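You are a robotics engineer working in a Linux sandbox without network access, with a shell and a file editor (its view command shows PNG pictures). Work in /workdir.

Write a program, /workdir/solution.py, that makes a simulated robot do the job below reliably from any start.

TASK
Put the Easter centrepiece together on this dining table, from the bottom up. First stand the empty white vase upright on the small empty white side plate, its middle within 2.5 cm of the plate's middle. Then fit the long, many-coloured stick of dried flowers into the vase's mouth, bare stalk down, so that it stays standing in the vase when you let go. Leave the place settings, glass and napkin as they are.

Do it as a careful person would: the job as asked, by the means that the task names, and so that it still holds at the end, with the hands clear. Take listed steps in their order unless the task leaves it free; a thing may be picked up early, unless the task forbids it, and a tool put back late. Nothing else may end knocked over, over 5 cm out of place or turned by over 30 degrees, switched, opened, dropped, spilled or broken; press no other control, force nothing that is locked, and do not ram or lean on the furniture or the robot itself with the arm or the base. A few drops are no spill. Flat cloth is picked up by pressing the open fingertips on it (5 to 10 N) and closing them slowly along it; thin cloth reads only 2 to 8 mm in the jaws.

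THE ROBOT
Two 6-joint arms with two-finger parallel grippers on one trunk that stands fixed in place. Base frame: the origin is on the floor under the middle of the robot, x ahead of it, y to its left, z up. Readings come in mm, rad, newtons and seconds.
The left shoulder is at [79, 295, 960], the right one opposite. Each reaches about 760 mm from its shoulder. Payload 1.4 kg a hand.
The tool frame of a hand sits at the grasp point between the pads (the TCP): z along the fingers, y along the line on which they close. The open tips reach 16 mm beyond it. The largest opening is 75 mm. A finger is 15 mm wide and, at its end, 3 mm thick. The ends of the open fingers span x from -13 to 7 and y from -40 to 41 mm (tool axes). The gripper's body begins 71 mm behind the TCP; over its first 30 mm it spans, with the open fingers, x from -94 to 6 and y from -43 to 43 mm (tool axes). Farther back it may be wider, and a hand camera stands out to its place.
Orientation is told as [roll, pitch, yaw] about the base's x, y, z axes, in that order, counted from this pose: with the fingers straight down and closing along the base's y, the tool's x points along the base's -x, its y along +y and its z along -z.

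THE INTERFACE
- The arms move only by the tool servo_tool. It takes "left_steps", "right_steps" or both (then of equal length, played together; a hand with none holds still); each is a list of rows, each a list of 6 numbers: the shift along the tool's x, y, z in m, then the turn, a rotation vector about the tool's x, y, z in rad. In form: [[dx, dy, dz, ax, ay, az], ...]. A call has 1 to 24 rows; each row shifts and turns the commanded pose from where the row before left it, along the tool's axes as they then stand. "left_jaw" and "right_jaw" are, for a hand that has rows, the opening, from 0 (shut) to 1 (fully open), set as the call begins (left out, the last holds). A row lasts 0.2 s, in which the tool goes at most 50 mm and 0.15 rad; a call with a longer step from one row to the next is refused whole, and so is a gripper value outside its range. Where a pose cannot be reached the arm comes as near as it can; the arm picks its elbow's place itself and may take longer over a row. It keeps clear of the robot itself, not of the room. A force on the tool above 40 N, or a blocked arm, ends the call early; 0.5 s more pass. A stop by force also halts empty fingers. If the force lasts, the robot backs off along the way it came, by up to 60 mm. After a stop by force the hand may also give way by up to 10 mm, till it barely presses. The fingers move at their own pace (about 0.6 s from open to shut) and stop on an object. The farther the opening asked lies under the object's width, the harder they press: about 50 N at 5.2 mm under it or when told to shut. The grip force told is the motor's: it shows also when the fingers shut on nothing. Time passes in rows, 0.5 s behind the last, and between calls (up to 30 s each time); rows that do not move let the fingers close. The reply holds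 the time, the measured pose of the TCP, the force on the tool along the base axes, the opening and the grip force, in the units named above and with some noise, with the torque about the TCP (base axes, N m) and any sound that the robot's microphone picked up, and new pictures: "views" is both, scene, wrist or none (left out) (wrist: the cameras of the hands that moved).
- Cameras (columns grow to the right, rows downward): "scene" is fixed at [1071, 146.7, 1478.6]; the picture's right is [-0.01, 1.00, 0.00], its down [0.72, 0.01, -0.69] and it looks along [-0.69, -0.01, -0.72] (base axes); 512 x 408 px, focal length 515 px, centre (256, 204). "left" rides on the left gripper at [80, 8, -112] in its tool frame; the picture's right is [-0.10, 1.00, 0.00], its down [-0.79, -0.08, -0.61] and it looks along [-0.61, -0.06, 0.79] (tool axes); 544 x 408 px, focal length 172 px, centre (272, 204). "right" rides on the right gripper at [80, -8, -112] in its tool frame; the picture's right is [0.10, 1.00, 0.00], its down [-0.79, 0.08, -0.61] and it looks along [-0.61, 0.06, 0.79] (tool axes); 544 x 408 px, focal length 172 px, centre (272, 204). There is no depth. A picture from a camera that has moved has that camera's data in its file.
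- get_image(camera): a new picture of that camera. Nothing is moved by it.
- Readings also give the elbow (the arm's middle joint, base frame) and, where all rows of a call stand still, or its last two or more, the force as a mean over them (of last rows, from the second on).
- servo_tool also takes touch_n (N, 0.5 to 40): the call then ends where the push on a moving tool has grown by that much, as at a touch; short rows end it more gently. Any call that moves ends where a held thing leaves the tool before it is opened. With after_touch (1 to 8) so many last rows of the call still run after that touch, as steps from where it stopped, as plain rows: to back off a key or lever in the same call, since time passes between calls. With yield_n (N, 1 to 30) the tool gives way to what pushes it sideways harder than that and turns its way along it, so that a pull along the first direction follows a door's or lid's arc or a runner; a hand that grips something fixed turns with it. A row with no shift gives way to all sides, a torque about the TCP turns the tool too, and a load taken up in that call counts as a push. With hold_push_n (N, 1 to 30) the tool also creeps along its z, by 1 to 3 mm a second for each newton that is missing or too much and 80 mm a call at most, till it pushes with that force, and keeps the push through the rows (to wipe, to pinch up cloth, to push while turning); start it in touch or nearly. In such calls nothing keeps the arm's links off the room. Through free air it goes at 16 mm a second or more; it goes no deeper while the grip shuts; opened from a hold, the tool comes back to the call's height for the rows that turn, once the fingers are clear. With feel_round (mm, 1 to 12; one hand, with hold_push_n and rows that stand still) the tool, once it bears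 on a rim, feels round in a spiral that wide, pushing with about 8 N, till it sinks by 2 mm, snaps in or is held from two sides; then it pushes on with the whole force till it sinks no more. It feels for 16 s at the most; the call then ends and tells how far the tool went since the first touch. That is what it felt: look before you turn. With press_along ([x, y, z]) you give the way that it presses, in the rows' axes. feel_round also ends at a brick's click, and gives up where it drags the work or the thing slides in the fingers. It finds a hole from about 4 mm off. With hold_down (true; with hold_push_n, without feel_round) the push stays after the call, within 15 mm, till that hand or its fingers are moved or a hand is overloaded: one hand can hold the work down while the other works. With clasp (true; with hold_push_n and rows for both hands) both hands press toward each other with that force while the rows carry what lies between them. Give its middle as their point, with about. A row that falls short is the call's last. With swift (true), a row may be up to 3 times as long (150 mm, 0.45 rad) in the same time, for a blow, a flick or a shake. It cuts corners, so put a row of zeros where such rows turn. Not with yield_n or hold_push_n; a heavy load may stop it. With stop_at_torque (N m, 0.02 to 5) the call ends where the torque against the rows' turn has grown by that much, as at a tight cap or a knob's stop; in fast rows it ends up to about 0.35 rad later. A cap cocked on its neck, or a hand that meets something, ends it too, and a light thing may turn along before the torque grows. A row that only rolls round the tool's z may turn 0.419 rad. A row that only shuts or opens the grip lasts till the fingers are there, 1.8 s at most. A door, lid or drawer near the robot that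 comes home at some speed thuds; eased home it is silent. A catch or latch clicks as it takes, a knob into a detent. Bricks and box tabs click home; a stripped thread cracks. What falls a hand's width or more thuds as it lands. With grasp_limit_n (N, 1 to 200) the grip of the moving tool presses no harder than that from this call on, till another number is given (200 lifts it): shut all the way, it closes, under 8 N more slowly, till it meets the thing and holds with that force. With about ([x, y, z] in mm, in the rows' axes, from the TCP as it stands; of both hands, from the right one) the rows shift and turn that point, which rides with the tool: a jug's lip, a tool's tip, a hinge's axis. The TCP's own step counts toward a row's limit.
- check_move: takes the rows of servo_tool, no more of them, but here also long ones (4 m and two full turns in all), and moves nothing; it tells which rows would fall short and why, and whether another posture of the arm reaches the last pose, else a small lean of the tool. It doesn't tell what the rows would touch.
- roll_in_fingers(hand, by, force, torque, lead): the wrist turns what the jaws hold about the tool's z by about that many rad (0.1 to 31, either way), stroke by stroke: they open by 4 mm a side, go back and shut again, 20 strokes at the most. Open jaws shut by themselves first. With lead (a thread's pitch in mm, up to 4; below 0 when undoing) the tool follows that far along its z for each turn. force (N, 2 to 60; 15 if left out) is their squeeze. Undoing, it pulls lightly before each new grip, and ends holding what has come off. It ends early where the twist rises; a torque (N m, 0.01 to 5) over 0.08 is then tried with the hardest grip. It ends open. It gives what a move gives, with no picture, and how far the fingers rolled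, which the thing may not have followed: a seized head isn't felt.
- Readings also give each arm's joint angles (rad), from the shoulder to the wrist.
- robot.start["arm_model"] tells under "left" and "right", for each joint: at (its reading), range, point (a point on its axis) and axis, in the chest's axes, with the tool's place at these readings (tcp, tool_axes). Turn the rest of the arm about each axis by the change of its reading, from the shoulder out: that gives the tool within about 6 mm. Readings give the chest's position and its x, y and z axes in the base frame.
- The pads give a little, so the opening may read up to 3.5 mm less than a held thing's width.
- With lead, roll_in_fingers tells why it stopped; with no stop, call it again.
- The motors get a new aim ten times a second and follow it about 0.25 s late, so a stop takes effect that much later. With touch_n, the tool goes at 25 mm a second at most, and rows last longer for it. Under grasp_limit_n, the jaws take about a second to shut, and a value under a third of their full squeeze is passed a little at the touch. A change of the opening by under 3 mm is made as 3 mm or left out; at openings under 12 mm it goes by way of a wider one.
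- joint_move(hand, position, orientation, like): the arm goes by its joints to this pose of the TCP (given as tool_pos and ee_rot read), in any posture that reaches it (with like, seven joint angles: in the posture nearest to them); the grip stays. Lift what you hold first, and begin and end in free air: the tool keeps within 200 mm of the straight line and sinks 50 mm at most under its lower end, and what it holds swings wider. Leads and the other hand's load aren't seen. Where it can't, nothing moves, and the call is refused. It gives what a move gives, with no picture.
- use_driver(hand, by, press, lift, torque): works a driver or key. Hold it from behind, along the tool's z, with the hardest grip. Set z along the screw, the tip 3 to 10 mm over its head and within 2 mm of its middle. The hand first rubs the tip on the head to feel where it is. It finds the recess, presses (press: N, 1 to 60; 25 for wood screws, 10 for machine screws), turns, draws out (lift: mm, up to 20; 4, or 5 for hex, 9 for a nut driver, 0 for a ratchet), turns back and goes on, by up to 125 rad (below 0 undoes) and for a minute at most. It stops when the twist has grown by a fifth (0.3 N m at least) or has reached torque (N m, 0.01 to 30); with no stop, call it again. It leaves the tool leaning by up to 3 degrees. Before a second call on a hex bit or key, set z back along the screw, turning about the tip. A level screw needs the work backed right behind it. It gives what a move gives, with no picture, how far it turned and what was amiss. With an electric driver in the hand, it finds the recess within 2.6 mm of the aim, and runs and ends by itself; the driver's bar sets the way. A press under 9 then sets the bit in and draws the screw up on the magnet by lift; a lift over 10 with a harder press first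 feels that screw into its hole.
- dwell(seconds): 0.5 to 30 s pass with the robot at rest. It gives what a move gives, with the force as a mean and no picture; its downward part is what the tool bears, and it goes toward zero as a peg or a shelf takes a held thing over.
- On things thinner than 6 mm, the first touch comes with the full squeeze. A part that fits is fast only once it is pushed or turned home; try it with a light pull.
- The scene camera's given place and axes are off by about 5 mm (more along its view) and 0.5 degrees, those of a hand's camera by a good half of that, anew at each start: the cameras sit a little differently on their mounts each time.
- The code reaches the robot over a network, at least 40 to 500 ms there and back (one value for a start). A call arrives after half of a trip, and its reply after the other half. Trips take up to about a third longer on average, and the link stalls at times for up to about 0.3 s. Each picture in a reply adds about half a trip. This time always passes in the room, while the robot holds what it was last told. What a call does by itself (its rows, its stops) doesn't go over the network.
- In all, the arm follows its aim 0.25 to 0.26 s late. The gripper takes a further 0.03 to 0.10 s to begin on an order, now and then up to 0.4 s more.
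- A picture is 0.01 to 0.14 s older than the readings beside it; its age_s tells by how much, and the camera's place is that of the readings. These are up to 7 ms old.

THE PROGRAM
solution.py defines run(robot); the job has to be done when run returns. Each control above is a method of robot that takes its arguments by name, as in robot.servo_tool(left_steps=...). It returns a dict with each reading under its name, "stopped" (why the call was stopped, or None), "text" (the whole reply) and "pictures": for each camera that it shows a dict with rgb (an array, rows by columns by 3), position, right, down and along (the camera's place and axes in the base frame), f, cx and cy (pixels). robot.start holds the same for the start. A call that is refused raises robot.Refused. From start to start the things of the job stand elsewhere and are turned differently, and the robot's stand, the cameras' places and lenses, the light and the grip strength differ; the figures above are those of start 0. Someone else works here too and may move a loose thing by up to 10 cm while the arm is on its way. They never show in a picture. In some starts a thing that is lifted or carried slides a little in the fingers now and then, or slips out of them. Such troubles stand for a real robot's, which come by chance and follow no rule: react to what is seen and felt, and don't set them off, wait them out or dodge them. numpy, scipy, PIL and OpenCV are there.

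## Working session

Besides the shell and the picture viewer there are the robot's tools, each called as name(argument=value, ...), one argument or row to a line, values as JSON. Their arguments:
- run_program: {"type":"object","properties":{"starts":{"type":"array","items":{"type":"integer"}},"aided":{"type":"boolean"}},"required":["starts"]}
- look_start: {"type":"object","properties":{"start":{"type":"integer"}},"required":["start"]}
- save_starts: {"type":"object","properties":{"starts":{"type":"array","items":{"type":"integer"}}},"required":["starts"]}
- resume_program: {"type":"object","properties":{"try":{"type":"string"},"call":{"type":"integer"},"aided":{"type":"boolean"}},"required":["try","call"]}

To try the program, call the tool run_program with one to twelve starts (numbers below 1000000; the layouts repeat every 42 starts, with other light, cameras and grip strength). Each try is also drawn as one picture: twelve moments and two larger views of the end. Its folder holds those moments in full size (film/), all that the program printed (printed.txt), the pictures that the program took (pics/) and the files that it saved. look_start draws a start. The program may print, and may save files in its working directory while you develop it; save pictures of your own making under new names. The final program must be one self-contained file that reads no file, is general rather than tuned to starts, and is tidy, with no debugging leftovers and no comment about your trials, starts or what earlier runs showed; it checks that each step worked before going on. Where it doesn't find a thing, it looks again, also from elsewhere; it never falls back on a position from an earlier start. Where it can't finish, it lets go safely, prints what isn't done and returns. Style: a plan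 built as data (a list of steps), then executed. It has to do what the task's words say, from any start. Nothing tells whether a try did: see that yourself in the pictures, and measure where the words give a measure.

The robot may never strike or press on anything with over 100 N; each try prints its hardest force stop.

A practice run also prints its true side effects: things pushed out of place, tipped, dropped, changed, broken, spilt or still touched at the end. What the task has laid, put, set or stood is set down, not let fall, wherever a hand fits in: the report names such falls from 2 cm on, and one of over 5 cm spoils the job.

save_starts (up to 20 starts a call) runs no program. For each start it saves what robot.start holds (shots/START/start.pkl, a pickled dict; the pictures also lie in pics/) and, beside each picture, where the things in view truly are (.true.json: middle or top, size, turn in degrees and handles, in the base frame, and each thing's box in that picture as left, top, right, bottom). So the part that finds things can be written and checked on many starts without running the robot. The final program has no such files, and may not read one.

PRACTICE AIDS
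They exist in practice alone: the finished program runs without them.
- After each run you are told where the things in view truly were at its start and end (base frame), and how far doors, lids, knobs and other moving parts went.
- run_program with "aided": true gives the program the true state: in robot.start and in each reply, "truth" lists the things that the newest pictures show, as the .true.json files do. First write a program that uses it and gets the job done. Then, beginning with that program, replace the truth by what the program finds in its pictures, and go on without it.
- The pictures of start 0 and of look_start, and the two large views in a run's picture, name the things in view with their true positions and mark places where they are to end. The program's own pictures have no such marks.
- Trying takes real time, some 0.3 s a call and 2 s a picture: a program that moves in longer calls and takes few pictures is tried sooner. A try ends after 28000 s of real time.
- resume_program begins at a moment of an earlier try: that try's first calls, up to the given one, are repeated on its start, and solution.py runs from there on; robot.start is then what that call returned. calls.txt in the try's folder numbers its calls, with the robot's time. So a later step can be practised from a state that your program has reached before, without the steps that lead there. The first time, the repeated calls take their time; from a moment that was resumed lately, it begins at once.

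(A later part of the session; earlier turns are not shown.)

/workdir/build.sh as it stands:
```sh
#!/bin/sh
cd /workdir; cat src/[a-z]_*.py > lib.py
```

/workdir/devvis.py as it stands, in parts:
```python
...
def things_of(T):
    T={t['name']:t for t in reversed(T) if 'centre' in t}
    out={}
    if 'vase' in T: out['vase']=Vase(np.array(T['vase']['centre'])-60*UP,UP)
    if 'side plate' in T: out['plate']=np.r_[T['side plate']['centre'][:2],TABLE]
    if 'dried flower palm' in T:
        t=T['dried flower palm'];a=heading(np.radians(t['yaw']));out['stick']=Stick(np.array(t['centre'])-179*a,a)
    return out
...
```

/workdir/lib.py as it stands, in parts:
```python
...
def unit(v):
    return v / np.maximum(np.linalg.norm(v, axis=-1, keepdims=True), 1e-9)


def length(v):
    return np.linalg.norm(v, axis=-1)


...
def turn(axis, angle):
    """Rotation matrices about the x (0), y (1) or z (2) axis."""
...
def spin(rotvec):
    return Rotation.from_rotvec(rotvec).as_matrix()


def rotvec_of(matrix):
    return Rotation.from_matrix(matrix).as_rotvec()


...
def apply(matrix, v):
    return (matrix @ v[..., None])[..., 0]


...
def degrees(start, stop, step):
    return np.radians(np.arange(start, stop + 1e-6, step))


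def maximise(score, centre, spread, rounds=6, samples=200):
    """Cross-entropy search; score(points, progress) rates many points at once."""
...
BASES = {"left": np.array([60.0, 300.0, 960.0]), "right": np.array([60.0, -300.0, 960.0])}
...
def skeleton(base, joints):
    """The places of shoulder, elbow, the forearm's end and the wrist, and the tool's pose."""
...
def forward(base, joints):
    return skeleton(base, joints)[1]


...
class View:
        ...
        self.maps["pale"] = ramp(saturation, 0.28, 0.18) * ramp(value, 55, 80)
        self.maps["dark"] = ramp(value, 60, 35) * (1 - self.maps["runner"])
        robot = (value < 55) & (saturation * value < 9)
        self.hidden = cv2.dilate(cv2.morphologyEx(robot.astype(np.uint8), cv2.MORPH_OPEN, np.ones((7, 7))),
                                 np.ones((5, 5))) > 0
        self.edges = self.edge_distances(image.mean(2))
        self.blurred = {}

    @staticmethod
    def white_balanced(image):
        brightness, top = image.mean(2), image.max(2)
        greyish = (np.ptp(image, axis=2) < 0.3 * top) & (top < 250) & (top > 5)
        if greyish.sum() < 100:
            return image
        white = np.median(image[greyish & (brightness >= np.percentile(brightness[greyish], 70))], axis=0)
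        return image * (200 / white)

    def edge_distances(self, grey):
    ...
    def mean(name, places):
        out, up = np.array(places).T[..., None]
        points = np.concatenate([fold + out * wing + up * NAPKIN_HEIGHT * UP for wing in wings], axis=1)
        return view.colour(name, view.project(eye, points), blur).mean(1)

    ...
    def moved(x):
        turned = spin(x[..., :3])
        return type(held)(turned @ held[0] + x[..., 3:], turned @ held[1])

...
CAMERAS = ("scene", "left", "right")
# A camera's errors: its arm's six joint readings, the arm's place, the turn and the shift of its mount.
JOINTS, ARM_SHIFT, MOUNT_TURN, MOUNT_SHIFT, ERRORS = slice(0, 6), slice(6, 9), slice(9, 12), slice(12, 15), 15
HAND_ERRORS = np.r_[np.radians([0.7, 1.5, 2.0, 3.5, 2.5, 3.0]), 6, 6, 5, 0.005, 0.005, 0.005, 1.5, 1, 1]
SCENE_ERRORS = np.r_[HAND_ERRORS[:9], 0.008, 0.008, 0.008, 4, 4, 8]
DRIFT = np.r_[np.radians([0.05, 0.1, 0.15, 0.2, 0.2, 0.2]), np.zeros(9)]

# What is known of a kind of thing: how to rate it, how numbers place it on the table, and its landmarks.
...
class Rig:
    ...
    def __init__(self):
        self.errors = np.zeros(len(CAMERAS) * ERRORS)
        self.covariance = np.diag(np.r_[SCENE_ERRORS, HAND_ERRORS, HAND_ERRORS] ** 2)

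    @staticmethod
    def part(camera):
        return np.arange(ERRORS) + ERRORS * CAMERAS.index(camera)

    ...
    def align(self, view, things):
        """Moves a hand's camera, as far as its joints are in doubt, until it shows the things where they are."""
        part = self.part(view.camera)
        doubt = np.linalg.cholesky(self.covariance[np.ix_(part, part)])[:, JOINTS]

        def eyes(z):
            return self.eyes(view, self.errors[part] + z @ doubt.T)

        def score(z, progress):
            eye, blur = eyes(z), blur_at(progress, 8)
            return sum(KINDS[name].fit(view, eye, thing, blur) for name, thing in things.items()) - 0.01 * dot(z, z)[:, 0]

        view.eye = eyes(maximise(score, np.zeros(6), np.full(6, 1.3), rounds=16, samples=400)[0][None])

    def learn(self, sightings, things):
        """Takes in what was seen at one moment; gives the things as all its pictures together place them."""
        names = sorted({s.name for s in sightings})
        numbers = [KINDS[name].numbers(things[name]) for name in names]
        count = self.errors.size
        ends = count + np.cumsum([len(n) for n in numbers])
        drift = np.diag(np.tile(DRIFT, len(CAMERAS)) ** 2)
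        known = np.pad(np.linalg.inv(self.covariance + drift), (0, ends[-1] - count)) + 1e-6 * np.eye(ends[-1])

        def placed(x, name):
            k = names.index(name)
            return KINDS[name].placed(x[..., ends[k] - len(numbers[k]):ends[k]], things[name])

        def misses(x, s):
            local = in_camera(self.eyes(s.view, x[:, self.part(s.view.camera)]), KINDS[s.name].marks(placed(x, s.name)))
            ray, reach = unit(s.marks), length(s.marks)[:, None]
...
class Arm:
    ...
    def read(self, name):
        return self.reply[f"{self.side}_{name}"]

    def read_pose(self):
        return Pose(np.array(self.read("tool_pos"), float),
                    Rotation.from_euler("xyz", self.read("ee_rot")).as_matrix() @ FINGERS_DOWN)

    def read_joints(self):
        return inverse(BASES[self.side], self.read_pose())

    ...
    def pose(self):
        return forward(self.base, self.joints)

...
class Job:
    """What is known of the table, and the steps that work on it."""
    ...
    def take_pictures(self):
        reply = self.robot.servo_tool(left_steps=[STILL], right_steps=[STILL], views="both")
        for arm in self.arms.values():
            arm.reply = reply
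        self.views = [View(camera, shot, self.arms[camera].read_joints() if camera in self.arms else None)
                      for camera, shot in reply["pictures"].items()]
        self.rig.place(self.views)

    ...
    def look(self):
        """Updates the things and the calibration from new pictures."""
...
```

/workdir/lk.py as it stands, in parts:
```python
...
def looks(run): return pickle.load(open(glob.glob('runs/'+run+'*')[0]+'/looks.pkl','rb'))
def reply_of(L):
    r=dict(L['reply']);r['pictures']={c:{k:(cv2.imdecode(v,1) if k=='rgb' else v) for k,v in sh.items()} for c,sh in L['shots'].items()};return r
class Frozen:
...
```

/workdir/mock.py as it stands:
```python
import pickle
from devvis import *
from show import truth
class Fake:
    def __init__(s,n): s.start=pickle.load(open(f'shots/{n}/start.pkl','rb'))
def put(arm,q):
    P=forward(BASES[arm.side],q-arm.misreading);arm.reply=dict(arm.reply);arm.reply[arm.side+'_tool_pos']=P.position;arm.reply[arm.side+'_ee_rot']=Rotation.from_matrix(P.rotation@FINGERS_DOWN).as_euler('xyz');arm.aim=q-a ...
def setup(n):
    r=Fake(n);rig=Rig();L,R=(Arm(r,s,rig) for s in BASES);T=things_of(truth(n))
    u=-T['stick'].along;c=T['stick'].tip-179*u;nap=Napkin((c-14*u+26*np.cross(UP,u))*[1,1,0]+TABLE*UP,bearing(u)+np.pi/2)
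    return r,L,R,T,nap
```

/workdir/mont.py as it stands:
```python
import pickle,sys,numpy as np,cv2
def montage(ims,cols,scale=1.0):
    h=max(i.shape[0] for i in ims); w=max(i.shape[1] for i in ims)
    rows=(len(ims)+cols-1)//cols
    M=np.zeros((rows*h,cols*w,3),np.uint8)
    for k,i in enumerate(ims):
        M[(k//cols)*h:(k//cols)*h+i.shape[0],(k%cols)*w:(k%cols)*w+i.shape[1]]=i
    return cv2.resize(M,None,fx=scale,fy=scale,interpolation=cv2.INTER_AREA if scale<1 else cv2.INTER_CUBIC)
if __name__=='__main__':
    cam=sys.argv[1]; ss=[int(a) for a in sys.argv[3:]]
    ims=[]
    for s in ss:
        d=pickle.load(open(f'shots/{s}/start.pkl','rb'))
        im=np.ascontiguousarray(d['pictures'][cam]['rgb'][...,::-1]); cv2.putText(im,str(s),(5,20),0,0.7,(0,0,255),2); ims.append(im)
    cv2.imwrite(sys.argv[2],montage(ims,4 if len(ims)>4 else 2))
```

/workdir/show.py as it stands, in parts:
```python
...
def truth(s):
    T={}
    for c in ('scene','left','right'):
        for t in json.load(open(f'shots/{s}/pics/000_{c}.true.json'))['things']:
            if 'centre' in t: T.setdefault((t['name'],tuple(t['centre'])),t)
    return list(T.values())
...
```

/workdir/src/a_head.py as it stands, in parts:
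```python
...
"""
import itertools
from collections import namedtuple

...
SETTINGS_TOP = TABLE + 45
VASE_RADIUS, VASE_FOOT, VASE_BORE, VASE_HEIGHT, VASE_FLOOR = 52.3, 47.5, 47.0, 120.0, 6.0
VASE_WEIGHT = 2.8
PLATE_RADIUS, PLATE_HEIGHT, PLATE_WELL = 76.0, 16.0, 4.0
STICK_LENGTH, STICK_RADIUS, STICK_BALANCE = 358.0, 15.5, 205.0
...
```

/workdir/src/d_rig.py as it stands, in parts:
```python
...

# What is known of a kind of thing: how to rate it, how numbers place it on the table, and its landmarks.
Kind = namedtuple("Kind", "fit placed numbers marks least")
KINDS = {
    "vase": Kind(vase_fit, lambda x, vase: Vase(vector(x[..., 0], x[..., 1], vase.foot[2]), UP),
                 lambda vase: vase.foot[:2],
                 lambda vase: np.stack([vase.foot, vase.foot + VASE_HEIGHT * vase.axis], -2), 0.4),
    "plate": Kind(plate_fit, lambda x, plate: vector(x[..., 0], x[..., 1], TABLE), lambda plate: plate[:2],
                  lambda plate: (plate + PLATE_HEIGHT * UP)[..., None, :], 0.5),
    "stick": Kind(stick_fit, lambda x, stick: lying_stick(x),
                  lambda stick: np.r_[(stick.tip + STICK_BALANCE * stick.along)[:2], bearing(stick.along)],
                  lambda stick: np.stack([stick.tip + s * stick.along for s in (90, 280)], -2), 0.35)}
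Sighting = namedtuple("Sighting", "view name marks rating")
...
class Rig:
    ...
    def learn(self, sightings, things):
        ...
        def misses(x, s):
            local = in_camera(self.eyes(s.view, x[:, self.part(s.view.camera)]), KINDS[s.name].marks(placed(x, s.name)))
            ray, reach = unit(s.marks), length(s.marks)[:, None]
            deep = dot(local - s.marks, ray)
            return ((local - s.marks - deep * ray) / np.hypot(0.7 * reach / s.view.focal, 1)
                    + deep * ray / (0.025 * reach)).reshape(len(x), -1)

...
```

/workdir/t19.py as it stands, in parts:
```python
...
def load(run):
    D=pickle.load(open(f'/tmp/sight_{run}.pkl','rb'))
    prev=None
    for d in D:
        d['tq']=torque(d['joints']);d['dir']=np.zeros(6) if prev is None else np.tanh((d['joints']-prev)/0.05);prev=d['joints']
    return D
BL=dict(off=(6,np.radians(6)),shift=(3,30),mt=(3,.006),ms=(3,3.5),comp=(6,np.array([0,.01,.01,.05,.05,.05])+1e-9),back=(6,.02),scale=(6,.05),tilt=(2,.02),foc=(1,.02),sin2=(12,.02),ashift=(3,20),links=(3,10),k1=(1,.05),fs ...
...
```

```bash
cd /workdir && cat > t23.py <<'E'
from t19 import *
BL['ms']=(3,3.5);BL['tshift']=(3,20);BL['ushift']=(3,20);BL['wshift']=(3,20);BL['gauge']=(7,np.array([3,3,3,.006,.006,.006,.004]));BL['trot']=(3,.1);BL['lin']=(9,.03)
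def fit2(run,names,verbose=False,show=False):
    D=load(run);P,A,C=pickle.load(open(f'/tmp/sfm_{run}.pkl','rb'));N=len(D)
    Wt=np.linalg.cholesky(np.linalg.inv(C+np.diag(np.tile([.5,.5,.5,.5,.5,.5],N))**2)).T
    sig=np.concatenate([np.broadcast_to(BL[n][1],BL[n][0]) for n in names])
    def split(z):
        x=z*sig;o={n:np.zeros(BL[n][0]) for n in BL};k=0
        for n in names: o[n]=o[n]+x[k:k+BL[n][0]];k+=BL[n][0]
        return o
    Q=np.array([d['joints'] for d in D]);TQ=np.array([d['tq'] for d in D]);DIR=np.array([d['dir'] for d in D]);RD=forward(B,Q)
    TP=np.array([d['told'].position[0] for d in D]);TA=np.array([d['told'].axes[0] for d in D])
    def res(z,raw=False):
        p=split(z);q=Q
        qt=q+p['off']+p['comp']*(TQ-TQ[0])+p['back']*DIR+p['scale']*(q-q[0])+p['sin2'][:6]*(np.sin(2*q)-np.sin(2*q[0]))+p['sin2'][6:]*(np.cos(2*q)-np.cos(2*q[0]))+p['tsign']*np.tanh(TQ/.05)
        pl,t=skeleton(B*0,qt);W=spin(np.r_[p['tilt'],0]);Z=turn(2,qt[:,0])
        pos=t.position+Z@p['ashift']+sum(p['links'][k]*unit(pl[k+1]-pl[k]) for k in range(3))+Z@turn(1,qt[:,1]+qt[:,2]+ELBOW_BEND)@p['fshift']+Z@turn(1,qt[:,1])@p['ushift']+Z@turn(1,qt[:,1:4].sum(1))@p['wshift']+t.rotation@p['tshift']
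        pos=pos+(pos-pos[0])@p['lin'].reshape(3,3)
        t=Pose(pos@W.T+B+p['shift'],W@t.rotation@spin(p['trot']))
        ch=t.rotation@RD.rotation.transpose(0,2,1);pos=t.position+apply(ch,TP-RD.position);ax=TA@ch.transpose(0,2,1)
        pos=pos+p['ms']@ax;ax=spin(p['mt'])@ax
        r=np.c_[P-pos,300*rotvec_of(A@ax.transpose(0,2,1))]
        if raw: return r,t.position-RD.position
        return np.r_[Wt@r.ravel(),z]
    s=least_squares(res,np.zeros(len(sig)),loss='soft_l1',f_scale=2);r,e=res(s.x,True);p=split(s.x);r=r-r.mean(0)
    print('  ',names[4:],'pos %.2f rot %.2f cost %.0f'%(r[:,:3].std(),np.degrees(r[:,3:].std()/300),s.cost),*[f"{n}={np.round(np.degrees(p[n]) if n in('off','comp','back','mt','tilt','sin2','tsign','trot') else p[n],2).tolist()}" for n in (names if verbose else names[4:])],*(['tcp0',e[0]] if verbose else []))
    if show:
        for i in range(N): print(D[i]['n'],Q[i],np.round(turn(2,-Q[i,0])@r[i,:3],1),np.round(np.degrees(r[i,3:]/300),2))
if __name__=='__main__':
  for run in ('013_start2','013_start30','013_start0'):
    print(run);b=['off','shift','mt','ms'];fit2(run,b,True)
    for e in ('comp','back','scale','tilt','ashift','ushift','fshift','wshift','links','sin2','trot','lin'): fit2(run,b+[e])
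E
python3 t23.py
```

```text
013_start2
   [] pos 2.67 rot 0.38 cost 211 off=[-0.77, 0.16, 0.29, -5.28, 1.41, 2.51] shift=[-21.28, 6.18, 4.93] mt=[-0.13, -0.19, -0.06] ms=[3.17, 2.54, -0.02] tcp0 [-0.69  0.38 -0.35]
   ['comp'] pos 2.57 rot 0.37 cost 195 comp=[-0.0, 0.1, -0.07, 0.28, 1.07, -1.51]
   ['back'] pos 2.59 rot 0.38 cost 187 back=[-0.17, 0.06, 0.06, -0.02, -0.05, -0.02]
   ['scale'] pos 2.58 rot 0.37 cost 192 scale=[-0.0, 0.01, -0.0, -0.01, -0.01, -0.0]
   ['tilt'] pos 2.36 rot 0.26 cost 206 tilt=[-0.47, 0.52]
   ['ashift'] pos 2.69 rot 0.41 cost 198 ashift=[-9.8, -2.37, 0.98]
   ['ushift'] pos 2.64 rot 0.39 cost 203 ushift=[0.03, -1.8, 6.2]
   ['fshift'] pos 2.57 rot 0.40 cost 192 fshift=[5.5, -2.05, -6.88]
   ['wshift'] pos 2.61 rot 0.39 cost 205 wshift=[3.58, -2.1, 1.44]
   ['links'] pos 2.47 rot 0.38 cost 192 links=[3.07, -6.14, 2.56]
   ['sin2'] pos 2.55 rot 0.40 cost 181 sin2=[-0.09, -0.95, 0.6, 0.05, -0.27, 0.06, 0.2, -1.04, -0.45, 0.33, 0.16, -0.02]
   ['trot'] pos 2.67 rot 0.38 cost 211 trot=[-0.19, 0.17, -2.74]
   ['lin'] pos 2.41 rot 0.37 cost 182 lin=[0.0, 0.01, -0.01, -0.01, -0.03, -0.0, -0.03, 0.02, -0.02]
013_start30
   [] pos 3.31 rot 0.32 cost 360 off=[-0.93, 0.3, 5.87, -12.47, 0.2, -0.23] shift=[-19.6, 3.94, 31.15] mt=[-0.25, -0.17, -0.05] ms=[3.34, 3.77, -1.58] tcp0 [ 4.81 -7.16  0.42]
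   ['comp'] pos 3.02 rot 0.32 cost 231 comp=[0.0, 0.27, -1.55, 2.14, -0.35, 1.99]
   ['back'] pos 3.00 rot 0.28 cost 313 back=[-0.17, 0.06, -0.1, 0.08, -0.1, -0.07]
   ['scale'] pos 3.17 rot 0.30 cost 239 scale=[-0.01, 0.02, -0.01, -0.01, -0.0, -0.0]
   ['tilt'] pos 2.87 rot 0.26 cost 354 tilt=[-0.69, 0.29]
   ['ashift'] pos 3.51 rot 0.35 cost 312 ashift=[-16.64, -8.99, 9.53]
   ['ushift'] pos 3.31 rot 0.29 cost 235 ushift=[-5.4, -7.02, 27.99]
   ['fshift'] pos 3.84 rot 0.32 cost 228 fshift=[17.89, -7.94, -19.33]
   ['wshift'] pos 3.33 rot 0.35 cost 334 wshift=[-2.96, -10.63, -5.83]
   ['links'] pos 2.48 rot 0.27 cost 200 links=[19.14, -13.46, -3.52]
   ['sin2'] pos 2.99 rot 0.27 cost 222 sin2=[-0.3, -0.9, 0.87, -0.86, -0.04, 0.02, 0.11, -0.93, 0.21, 0.85, -0.18, 0.21]
   ['trot'] pos 3.31 rot 0.32 cost 359 trot=[-0.18, 0.33, -2.11]
   ['lin'] pos 2.72 rot 0.30 cost 217 lin=[0.01, -0.02, -0.01, -0.0, -0.04, 0.0, -0.12, 0.06, -0.05]
013_start0
   [] pos 1.59 rot 0.30 cost 74 off=[-0.2, 0.44, 0.23, 0.83, -0.33, -1.29] shift=[7.77, 2.98, 4.45] mt=[-0.2, 0.06, 0.03] ms=[-0.51, -1.02, -4.51] tcp0 [3.07 3.28 2.28]
   ['comp'] pos 1.55 rot 0.29 cost 68 comp=[-0.0, 0.02, 0.05, 0.35, 0.24, 3.19]
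   ['back'] pos 1.52 rot 0.29 cost 53 back=[-0.14, -0.02, -0.04, -0.04, -0.07, -0.05]
   ['scale'] pos 1.38 rot 0.28 cost 63 scale=[-0.0, -0.01, -0.01, -0.01, -0.0, -0.0]
   ['tilt'] pos 1.51 rot 0.19 cost 71 tilt=[-0.48, -0.62]
   ['ashift'] pos 1.47 rot 0.29 cost 69 ashift=[-4.24, 0.85, 1.35]
   ['ushift'] pos 1.55 rot 0.30 cost 73 ushift=[0.21, 0.86, -0.83]
   ['fshift'] pos 1.44 rot 0.29 cost 70 fshift=[-1.07, 1.06, -2.37]
   ['wshift'] pos 1.49 rot 0.29 cost 69 wshift=[1.88, 1.09, -2.7]
   ['links'] pos 1.43 rot 0.29 cost 65 links=[-3.42, -3.36, -2.88]
   ['sin2'] pos 1.40 rot 0.27 cost 60 sin2=[-0.08, -0.08, 0.29, 0.28, -0.13, -0.15, -0.17, 0.19, 0.17, 0.23, 0.11, 0.0]
   ['trot'] pos 1.59 rot 0.30 cost 73 trot=[0.05, 0.18, 0.45]
   ['lin'] pos 1.46 rot 0.29 cost 64 lin=[-0.02, -0.0, -0.0, 0.0, -0.01, 0.0, -0.01, 0.0, -0.01]
```

```bash
cd /workdir && cat > t24.py <<'E'
from t23 import *
for run in ('013_start30','013_start2','013_start0'):
    D=load(run);print(run)
    for d in D[:4]+D[8:10]: print(np.array(d['raw']),d['joints'])
    st=pickle.load(open('shots/%s/start.pkl'%run.split('start')[1],'rb'))
    if run.endswith('30'): print(st['arm_model']['left'])
    b=['off','shift','mt','ms']
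    fit2(run,b+['back','tilt','comp','links'],True);fit2(run,b+['back','tilt','scale','links'],True);fit2(run,b+['back','tilt','links'],True);fit2(run,b+['back','tilt','comp'],True)
E
python3 t24.py
```

```text
013_start30
[0.27 0.21 0.   1.59 1.34 1.57 0.26] [-0.27  0.21  1.59  1.34 -0.    0.26]
[-0.3   0.23  0.    1.56  0.66  0.65 -0.76] [ 0.3   0.23  1.56  0.67 -0.92 -0.76]
[ 0.25  0.74  0.    0.97  0.79  1.11 -0.57] [-0.25  0.75  0.97  0.79 -0.46 -0.57]
[ 0.66  0.69  0.    0.75  1.28  1.8  -0.11] [-0.66  0.69  0.76  1.28  0.23 -0.11]
[0.87 0.45 0.   1.52 0.6  2.2  0.56] [-0.87  0.45  1.52  0.6   0.62  0.56]
[ 0.14  0.93  0.    0.64  1.16  1.18 -0.54] [-0.14  0.93  0.64  1.16 -0.39 -0.54]
{'at': [0.26599, 0.21049, 0.0, 1.59191, 1.34146, 1.56748, 0.26407], 'range': [[-2.58309, 3.01942], [-1.53589, 2.05949], [0.0, 0.0], [0.03491, 3.05433], [-1.53589, 1.53589], [0.03491, 3.10669], [-2.05949, 2.05949]], 'point': [[60.0, 300.0, -40.9], [79.3, 294.7, 0.0], [79.3, 294.7, 0.0], [132.5, 280.2, 258.2], [375.9, 213.9, 260.3], [413.8, 203.6, 186.2], [375.6, 213.9, 151.0]], 'axis': [[0.0, 0.0, -1.0], [0.2628, 0.9648, 0.0], [0.0, 0.0, 0.0], [0.2628, 0.9648, 0.0], [0.2628, 0.9648, 0.0], [0.9648, -0.2628, -0.0023], [0.0031, 0.0025, 1.0]], 'slides': [False, False, False, False, False, False, False], 'tcp': [331.2, 213.7, 20.2], 'tool_axes': [[-1.0, 0.0019, 0.0031], [0.0018, 1.0, -0.0025], [-0.0031, -0.0025, -1.0]]}
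   ['back', 'tilt', 'comp', 'links'] pos 2.00 rot 0.19 cost 147 off=[-1.2, -2.97, 6.06, -10.73, -0.06, -0.25] shift=[-12.17, 8.29, 0.89] mt=[-0.2, -0.38, -0.24] ms=[1.22, 6.97, -1.96] back=[-0.14, 0.0, 0.04, 0.07, -0.09, -0.08] tilt=[-0.43, 0.31] comp=[-0.0, 0.16, -0.62, 1.52, -0.46, 1.46] links=[16.07, -8.05, 4.86] tcp0 [-0.82 -1.11 -3.15]
   ['back', 'tilt', 'scale', 'links'] pos 1.90 rot 0.19 cost 137 off=[-1.1, -3.14, 5.47, -10.01, -0.05, -0.35] shift=[-13.91, 8.32, -8.68] mt=[-0.19, -0.35, -0.23] ms=[1.03, 6.65, -1.45] back=[-0.15, 0.03, 0.09, 0.06, -0.09, -0.07] tilt=[-0.48, 0.3] scale=[0.0, -0.01, -0.03, -0.02, 0.0, 0.0] links=[22.31, -5.63, 4.38] tcp0 [ 0.36 -1.16 -2.72]
   ['back', 'tilt', 'links'] pos 2.02 rot 0.23 cost 172 off=[-1.3, -0.71, 3.71, -9.38, -0.06, -0.11] shift=[-13.77, 10.16, -5.41] mt=[-0.16, -0.34, -0.21] ms=[1.59, 5.79, -1.01] back=[-0.15, 0.01, 0.02, 0.1, -0.09, -0.07] tilt=[-0.36, 0.21] links=[21.36, -11.02, -3.14] tcp0 [-0.05 -0.52  2.83]
   ['back', 'tilt', 'comp'] pos 2.62 rot 0.22 cost 209 off=[-1.01, -2.91, 8.32, -13.18, 0.05, -0.44] shift=[-11.85, 4.72, 17.94] mt=[-0.35, -0.31, -0.16] ms=[2.27, 6.73, -1.45] back=[-0.14, 0.03, 0.03, 0.01, -0.1, -0.07] tilt=[-0.62, 0.12] comp=[0.0, 0.24, -1.56, 2.18, -0.6, 1.62] tcp0 [ 4.64 -4.88 -6.56]
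013_start2
[0.2  0.12 0.   1.71 1.32 1.56 0.2 ] [-0.2   0.12  1.7   1.33 -0.01  0.2 ]
[-0.51  0.27  0.    1.53  0.97  0.59 -0.93] [ 0.51  0.27  1.53  0.97 -0.98 -0.93]
[ 0.54  0.19  0.    1.69  0.75  1.5  -0.42] [-0.54  0.19  1.69  0.75 -0.07 -0.42]
[0.61 0.61 0.   1.1  1.44 2.05 1.09] [-0.61  0.61  1.1   1.44  0.48  1.09]
[ 0.12  0.65  0.    1.09  1.15  0.89 -1.06] [-0.12  0.65  1.09  1.15 -0.68 -1.06]
[0.42 0.82 0.   0.71 1.42 1.69 0.19] [-0.42  0.82  0.71  1.42  0.12  0.19]
   ['back', 'tilt', 'comp', 'links'] pos 2.03 rot 0.24 cost 158 off=[-0.93, -0.28, 0.17, -4.95, 1.46, 2.36] shift=[-18.06, 9.21, 6.71] mt=[0.01, -0.16, -0.04] ms=[3.4, 4.12, -0.04] back=[-0.14, 0.03, 0.07, 0.01, -0.01, -0.01] tilt=[-0.52, 0.4] comp=[-0.0, 0.05, 0.12, 0.47, 1.02, -2.26] links=[4.14, -4.56, 7.34] tcp0 [-1.91  3.95 -0.31]
   ['back', 'tilt', 'scale', 'links'] pos 2.03 rot 0.26 cost 154 off=[-0.83, -1.14, 0.32, -4.57, 1.44, 2.34] shift=[-15.66, 7.96, 3.1] mt=[-0.07, -0.13, -0.02] ms=[3.44, 4.59, -0.37] back=[-0.17, 0.02, 0.07, 0.01, -0.02, 0.01] tilt=[-0.41, 0.57] scale=[0.01, 0.0, -0.01, -0.01, -0.0, -0.0] links=[4.02, -4.54, 7.51] tcp0 [-1.82  3.69 -1.76]
   ['back', 'tilt', 'links'] pos 2.06 rot 0.24 cost 166 off=[-1.03, 0.2, -0.39, -4.74, 1.51, 2.43] shift=[-18.24, 9.94, 4.24] mt=[-0.01, -0.17, -0.05] ms=[3.15, 4.26, -0.91] back=[-0.15, 0.04, 0.11, -0.01, -0.03, -0.03] tilt=[-0.47, 0.6] links=[4.6, -4.82, 4.66] tcp0 [-0.9   4.09 -0.54]
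   ['back', 'tilt', 'comp'] pos 2.21 rot 0.26 cost 170 off=[-0.94, -0.15, 0.8, -5.54, 1.47, 2.39] shift=[-19.31, 9.91, 8.27] mt=[-0.01, -0.15, -0.04] ms=[3.18, 2.03, 1.66] back=[-0.15, -0.02, 0.02, -0.02, -0.02, -0.01] tilt=[-0.55, 0.23] comp=[0.0, 0.08, -0.23, 0.34, 1.29, -1.56] tcp0 [0.   3.94 1.84]
013_start0
[0.28 0.22 0.   1.59 1.33 1.58 0.28] [-0.28  0.22  1.58  1.33  0.01  0.28]
[-0.45  0.11  0.    1.68  0.98  0.7  -0.74] [ 0.45  0.11  1.68  0.98 -0.87 -0.74]
[ 0.21  0.21  0.    1.68  0.54  1.08 -0.62] [-0.21  0.21  1.68  0.54 -0.49 -0.62]
[0.76 0.49 0.   1.26 1.29 2.07 1.16] [-0.76  0.49  1.26  1.29  0.5   1.16]
[0.85 0.36 0.   1.31 0.96 1.93 0.63] [-0.85  0.36  1.32  0.96  0.35  0.63]
[0.71 0.28 0.   1.49 1.04 1.95 0.65] [-0.71  0.28  1.49  1.04  0.38  0.65]
   ['back', 'tilt', 'comp', 'links'] pos 1.26 rot 0.16 cost 41 off=[-0.14, 1.04, 0.1, 0.45, -0.44, -1.3] shift=[8.06, 3.58, 1.4] mt=[-0.19, 0.07, 0.04] ms=[-0.31, -0.34, -3.43] back=[-0.14, -0.02, -0.02, -0.01, -0.05, -0.05] tilt=[-0.5, -0.88] comp=[0.0, 0.01, 0.07, 0.35, 0.91, 1.65] links=[-2.91, -3.14, -1.04] tcp0 [ 1.66  4.4  -0.25]
   ['back', 'tilt', 'scale', 'links'] pos 1.31 rot 0.16 cost 40 off=[-0.11, 0.76, 0.0, 0.76, -0.45, -1.34] shift=[8.53, 3.1, -1.12] mt=[-0.24, 0.09, 0.07] ms=[-0.14, 0.07, -3.48] back=[-0.14, -0.02, -0.02, -0.01, -0.05, -0.02] tilt=[-0.45, -0.87] scale=[0.0, -0.0, -0.0, -0.01, -0.0, -0.0] links=[-2.87, -2.89, -1.25] tcp0 [ 1.51  4.24 -0.74]
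   ['back', 'tilt', 'links'] pos 1.28 rot 0.17 cost 45 off=[-0.18, 1.02, 0.03, 0.6, -0.4, -1.27] shift=[8.09, 3.67, -0.51] mt=[-0.22, 0.06, 0.04] ms=[-0.29, 0.32, -4.3] back=[-0.14, -0.02, -0.03, -0.03, -0.07, -0.05] tilt=[-0.46, -0.75] links=[-2.81, -2.76, -2.08] tcp0 [ 1.81  4.34 -1.21]
   ['back', 'tilt', 'comp'] pos 1.39 rot 0.16 cost 46 off=[-0.14, 0.84, 0.23, 0.51, -0.43, -1.32] shift=[5.2, 4.86, 0.53] mt=[-0.17, 0.07, 0.04] ms=[-0.43, -1.55, -3.6] back=[-0.15, -0.04, -0.04, -0.01, -0.06, -0.04] tilt=[-0.49, -0.81] comp=[-0.0, 0.02, 0.05, 0.39, 0.71, 1.57] tcp0 [1.66 4.91 0.86]
```

```bash
cd /workdir && python3 - <<'E'
import re
p='src/d_rig.py';s=open(p).read()
s=s.replace('''# A camera's errors: its arm's six joint readings, the arm's place, the turn and the shift of its mount.
JOINTS, ARM_SHIFT, MOUNT_TURN, MOUNT_SHIFT, ERRORS = slice(0, 6), slice(6, 9), slice(9, 12), slice(12, 15), 15
HAND_ERRORS = np.r_[np.radians([0.7, 1.5, 2.0, 3.5, 2.5, 3.0]), 6, 6, 5, 0.005, 0.005, 0.005, 1.5, 1, 1]
SCENE_ERRORS = np.r_[HAND_ERRORS[:9], 0.008, 0.008, 0.008, 4, 4, 8]
DRIFT = np.r_[np.radians([0.05, 0.1, 0.15, 0.2, 0.2, 0.2]), np.zeros(9)]
''','''# A camera's errors: its arm's six joint readings, the arm's place, the turn and the shift of its mount.
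JOINTS, ARM_SHIFT, MOUNT_TURN, MOUNT_SHIFT, ERRORS = slice(0, 6), slice(6, 9), slice(9, 12), slice(12, 15), 15
HAND_ERRORS = np.r_[np.radians([0.8, 1.5, 2.5, 4.5, 2.5, 3.0]), 4, 4, 4, 0.004, 0.004, 0.004, 1.5, 1.5, 1.5]
SCENE_ERRORS = np.r_[HAND_ERRORS[:9], 0.008, 0.008, 0.008, 4, 4, 8]
DRIFT = np.r_[np.radians([0.2, 0.2, 0.3, 0.3, 0.2, 0.2]), 3, 3, 3, np.zeros(6)]  # while the joints move by 1 rad
''')
s=s.replace('''        self.covariance = np.diag(np.r_[SCENE_ERRORS, HAND_ERRORS, HAND_ERRORS] ** 2)
''','''        self.covariance = np.diag(np.r_[SCENE_ERRORS, np.zeros(2 * ERRORS)] ** 2)
        self.postures = {}
''')
s=s.replace('''    @staticmethod
    def eyes(view, errors):''','''    def doubt(self, side, joints):
        """Widens the estimate for an arm that has moved. The joints' errors turn the tool but hardly shift it."""
        sizes = DRIFT * np.sqrt(length(joints - self.postures[side])) if side in self.postures else HAND_ERRORS
        places = forward(BASES[side], joints + np.vstack([np.zeros(6), 1e-3 * np.eye(6)])).position
        effects = np.eye(ERRORS)
        effects[ARM_SHIFT, JOINTS] = (places[0] - places[1:]).T / 1e-3
        self.covariance[np.ix_(self.part(side), self.part(side))] += (effects * sizes ** 2) @ effects.T
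        self.postures[side] = joints

    def shift(self, side, offset):
        self.errors[self.part(side)[ARM_SHIFT]] += offset

    @staticmethod
    def eyes(view, errors):''')
s=s.replace('''        doubt = np.linalg.cholesky(self.covariance[np.ix_(part, part)])[:, JOINTS]
''','''        doubt = np.linalg.cholesky(self.covariance[np.ix_(part, part)])[:, :ARM_SHIFT.stop]
''')
s=s.replace("maximise(score, np.zeros(6), np.full(6, 1.3), rounds=16, samples=400)","maximise(score, np.zeros(9), np.full(9, 1.3), rounds=16, samples=400)")
s=s.replace('''        drift = np.diag(np.tile(DRIFT, len(CAMERAS)) ** 2)
        known = np.pad(np.linalg.inv(self.covariance + drift),''','''        known = np.pad(np.linalg.inv(self.covariance),''')
open(p,'w').write(s)
p='src/g_job.py';s=open(p).read()
s=s.replace('''            arm.reply = reply
''','''            arm.reply = reply
            self.rig.doubt(arm.side, arm.read_joints())
''')
open(p,'w').write(s)
E
sh build.sh; cat > t25.py <<'E'
# the filter in sequence against structure from motion
from lk import *
import lib
MS={'013_start2':[3.2,3.5,-.5],'013_start30':[1.5,5,-1.5],'013_start0':[-.3,-.5,-4]}
exec(sys.argv[1])
for run in sys.argv[2:]:
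    LL=looks(run);P,A,C=pickle.load(open(f'/tmp/sfm_{run}.pkl','rb'));job=Job(Frozen(reply_of(LL[0])));pre=[];post=[];rot=[]
    from show import truth
    T=things_of(truth(int(run.split('start')[1])))
    for i,L in enumerate(LL[:14]):
        job.robot.start=reply_of(L);a=job.arms['left'];a.reply=job.robot.start;before=a.pose
        job.look();v=[v for v in job.views if v.camera=='left'][0];rd=a.read_pose()
        ch=A[i].T@v.told.axes[0];tcp=P[i]-np.array(MS[run])@A[i]+ch@(rd.position-v.told.position[0])
        common=(job.things['plate']-T['plate']+job.things['vase'].foot-T['vase'].foot)/2
        pre.append(before.position-tcp-common);post.append(a.pose.position-tcp-common);rot.append(np.degrees(length(rotvec_of(a.pose.rotation@(ch@rd.rotation).T))))
    print(run,'pre',np.round(length(np.array(pre))).astype(int),'post',np.round(length(np.array(post))).astype(int),'mean',np.mean(post[2:],0),'rot',np.round(rot,1)[:6],'common',common,flush=True)
E
(python3 t25.py pass 013_start2 013_start30 013_start0 > /tmp/a.txt & python3 t25.py "lib.HAND_ERRORS[12:]=2.5;lib.DRIFT[6:9]=2" 013_start2 013_start30 013_start0 > /tmp/b.txt; wait); cat /tmp/a.txt /tmp/b.txt
```

```text
013_start2 pre [ 5 14  6  1  5  5  4  6  8 12 13  9  6  7] post [ 5 15  5  2  2  4  6  5  9  9  5  7  6  5] mean [-0.46  0.08  4.67] rot [0.9 1.1 1.  0.6 0.6 0.4] common [ 1.05 -0.68  0.  ]
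013_start30 pre [ 7 15 17  9 18  9  8  5  6 21 12  9  6  5] post [ 7 15 12 10 13  9  7  8  6 10 10  9  6  9] mean [-2.71  0.18  7.57] rot [6.9 0.4 1.1 1.  1.4 0.7] common [-1.3  0.8  0. ]
013_start0 pre [7 4 6 5 4 5 5 2 6 7 7 5 6 4] post [5 8 5 7 5 5 6 3 9 6 8 4 4 4] mean [-1.47  1.7   3.66] rot [0.9 0.8 0.9 0.9 0.5 0.2] common [-3.86  0.33  0.  ]
013_start2 pre [ 5 14  6  2  5  6  6  5  7 12 10  7  5  5] post [ 5 14  6  2  2  4  6  5  7  7  4  5  5  3] mean [-0.95 -1.17  3.45] rot [0.9 1.2 1.1 0.7 0.7 0.5] common [ 1.4  -0.29  0.  ]
013_start30 pre [ 7 15 15  8 16  8  6  5  6 18 12 11  8  4] post [ 7 14 10  8 13  8  6  6  6 10  9 10  7  7] mean [-2.51 -1.3   6.11] rot [6.9 0.5 0.9 1.  1.4 0.8] common [-2.26  2.31  0.  ]
013_start0 pre [7 4 5 3 3 3 5 2 5 5 6 3 5 3] post [5 7 3 4 4 3 5 2 7 5 6 2 4 3] mean [-0.04  1.1   3.03] rot [0.8 0.8 1.  0.6 0.3 0.3] common [-4.13 -0.06  0.  ]
```

```bash
cd /workdir && cat > t26.py <<'E'
from t19 import *
for run in ('013_start2','013_start30','013_start0'):
    D=load(run);P,A,C=pickle.load(open(f'/tmp/sfm_{run}.pkl','rb'));o={}
    for i,d in enumerate(D):
        for name,marks,rating,W in d['S']:
            if rating>KINDS[name].least:
                for k,(m,w) in enumerate(zip(marks,W)):
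                    loc=(w-P[i])@A[i].T;lat=(unit(m)*length(loc)-loc)@A[i]
                    o.setdefault((name,k),[]).append([100*(length(m)/length(loc)-1),*lat])
    print(run)
    for k,v in sorted(o.items()): v=np.array(v);print('  ',k,len(v),'range %% %.1f +- %.1f'%(np.median(v[:,0]),v[:,0].std()),'lateral',np.median(v[:,1:],0),v[:,1:].std(0))
E
python3 t26.py
```

```text
013_start2
   ('plate', 0) 28 range % -0.8 +- 0.7 lateral [0.09 0.5  0.06] [0.84 1.09 0.63]
   ('stick', 0) 25 range % 1.7 +- 1.6 lateral [-0.76 -1.04 -0.1 ] [1.51 0.99 1.06]
   ('stick', 1) 25 range % 1.0 +- 1.5 lateral [ 0.19 -0.14  0.31] [2.68 1.86 1.05]
   ('vase', 0) 22 range % 0.4 +- 0.5 lateral [0.38 0.05 0.46] [0.61 0.89 0.8 ]
   ('vase', 1) 22 range % 0.6 +- 0.6 lateral [0.02 0.28 0.34] [0.45 0.81 0.91]
013_start30
   ('plate', 0) 27 range % -0.6 +- 0.5 lateral [ 0.02  0.58 -0.13] [1.25 1.06 0.67]
   ('stick', 0) 22 range % 2.1 +- 2.1 lateral [-0.76 -1.71  0.05] [1.51 1.42 1.48]
   ('stick', 1) 22 range % 2.7 +- 1.8 lateral [ 0.58 -0.34  0.38] [3.06 1.33 1.32]
   ('vase', 0) 22 range % 0.4 +- 0.5 lateral [0.21 0.1  0.26] [0.54 0.81 0.73]
   ('vase', 1) 22 range % 0.6 +- 0.6 lateral [0.03 0.42 0.23] [0.39 0.64 0.74]
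013_start0
   ('plate', 0) 28 range % -0.9 +- 0.5 lateral [0.33 0.5  0.25] [1.3  1.11 0.81]
   ('stick', 0) 27 range % 1.7 +- 1.6 lateral [-0.82 -1.01  0.33] [1.35 1.07 1.01]
   ('stick', 1) 27 range % 1.0 +- 1.6 lateral [-0.    0.18  0.12] [2.6  1.15 0.9 ]
   ('vase', 0) 21 range % 0.3 +- 0.9 lateral [ 0.16 -0.15  0.26] [0.86 1.27 0.85]
   ('vase', 1) 21 range % 0.4 +- 1.0 lateral [-0.06  0.63  0.27] [0.68 0.89 1.14]
```

```bash
cd /workdir && python3 - <<'E'
p='src/a_head.py';s=open(p).read()
s=s.replace("= 52.3, 47.5, 47.0, 120.0, 6.0","= 52.1, 47.3, 46.8, 120.0, 6.0").replace("= 76.0, 16.0, 4.0","= 76.6, 16.0, 4.0").replace("import itertools\n","")
open(p,'w').write(s)
p='src/d_rig.py';s=open(p).read()
s=s.replace('''# What is known of a kind of thing: how to rate it, how numbers place it on the table, and its landmarks.
Kind = namedtuple("Kind", "fit placed numbers marks least")''','''# What is known of a kind of thing: how to rate it, how numbers place it on the table, its landmarks,
# the least rating that counts as a sighting, and how loosely a sighting places the landmarks.
Kind = namedtuple("Kind", "fit placed numbers marks least looseness")''')
s=s.replace("-2), 0.4),","-2), 0.4, 1.0),").replace("[..., None, :], 0.5),","[..., None, :], 0.5, 1.0),").replace("-2), 0.35)}","-2), 0.35, 2.5)}")
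s=s.replace('''            return ((local - s.marks - deep * ray) / np.hypot(0.7 * reach / s.view.focal, 1)
                    + deep * ray / (0.025 * reach)).reshape(len(x), -1)''','''            return ((local - s.marks - deep * ray) / np.hypot(0.5 * reach / s.view.focal, 0.8)
                    + deep * ray / np.hypot(0.012 * reach, 1.5)).reshape(len(x), -1) / KINDS[s.name].looseness''')
s=s.replace("0.004, 0.004, 0.004, 1.5, 1.5, 1.5]","0.004, 0.004, 0.004, 2.2, 2.2, 2.2]").replace("0.2, 0.2]), 3, 3, 3,","0.2, 0.2]), 2.5, 2.5, 2.5,")
open(p,'w').write(s)
E
sh build.sh; (python3 t25.py pass 013_start2 013_start0 > /tmp/a.txt & python3 t25.py pass 013_start30 > /tmp/b.txt; wait); cat /tmp/a.txt /tmp/b.txt; head -8 runs/013_start30/dev.txt | cut -c1-250; python3 lk.py 013_start30:1 013_start30:4 >/dev/null
```

```text
013_start2 pre [ 6 14  3  4  2  5  5  4  7 10 12  7  4  6] post [ 6 10  5  2  2  4  4  4  5  7  4  3  4  4] mean [ 1.21 -1.17  2.86] rot [1.1 1.3 1.  0.6 0.4 0.2] common [-0.06 -2.29  0.  ]
013_start0 pre [8 4 5 3 3 3 3 2 3 3 4 2 4 2] post [6 5 3 6 3 2 4 1 5 3 5 1 3 2] mean [ 0.3  -0.12  1.75] rot [0.8 0.8 1.  1.1 0.6 0.3] common [-4.35  0.33  0.  ]
013_start30 pre [ 5 16 12  4 13  5  5  5  9 18  7 12  9  4] post [ 5  9  6  5  8  6  5  6  6  6  6 10  6  6] mean [-0.32 -1.67  4.76] rot [6.9 0.2 0.4 0.4 1.  0.4] common [-4.34 -2.65  0.  ]
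#1 t=1 look 1.6s {'plate': 0.91, 'vase': 0.81, 'stick': 0.75} plate [558, -62, 768] err [-1, 2, 0] | stick [497, 11, 776] err [-3, -1, 0] | vase [780, 235, 820] err [-1, 7, 0]
       [('sp', 0.93, 0.6), ('sv', 0.84, 0.7), ('ss', 0.77, 2.3), ('rp', 0.89, 0.9), ('rs', 0.4, 0.6)] L [0.0, 0.0, 0.0, 0.0, 0.0, 0.0] [0, 0, 0]
#4 t=15 look 1.8s {'plate': 0.71, 'vase': 0.53, 'stick': 0.62} plate [561, -67, 768] err [2, -3, 0] | stick [500, 7, 776] err [0, -5, 0] | vase [784, 228, 820] err [3, 0, 0]
       [('sp', 0.93, 0.6), ('sv', 0.83, 0.7), ('ss', 0.76, 2.5), ('rp', 0.91, 0.4), ('rv', 0.68, 0.6), ('rs', 0.76, 2.9), ('lp', 0.66, 1.3), ('lv', 0.66, 0.5), ('ls', 0.41, 3.1)] L [0.3, -1.7, -1.9, -0.2, -0.6, -2.8] [-3, 6, 3]
#4 t=15 survey [470, 20] 136 0.4 [0.24] [444.0, 45.0, 837.0] [[508, 329, 1076], [425, -313, 935]]
#6 t=22 look 2.3s {'plate': 0.67, 'vase': 0.52, 'stick': 0.53} plate [563, -67, 768] err [4, -3, 0] | stick [501, 9, 776] err [1, -3, 0] | vase [787, 230, 820] err [6, 2, 0]
       [('sp', 0.93, 1.0), ('sv', 0.83, 0.9), ('ss', 0.76, 2.2), ('rp', 0.9, 0.7), ('rv', 0.7, 0.8), ('rs', 0.76, 2.6), ('lp', 0.81, 2.0), ('lv', 0.41, 1.3), ('ls', 0.39, 1.7)] L [-0.0, -0.6, -1.0, -4.4, -1.1, -0.8] [-7, 5, 0]
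#8 t=30 look 2.2s {'plate': 0.68, 'vase': 0.56, 'stick': 0.53} plate [565, -66, 768] err [6, -2, 0] | stick [503, 9, 776] err [3, -3, 0] | vase [789, 228, 820] err [8, 0, 0]
```

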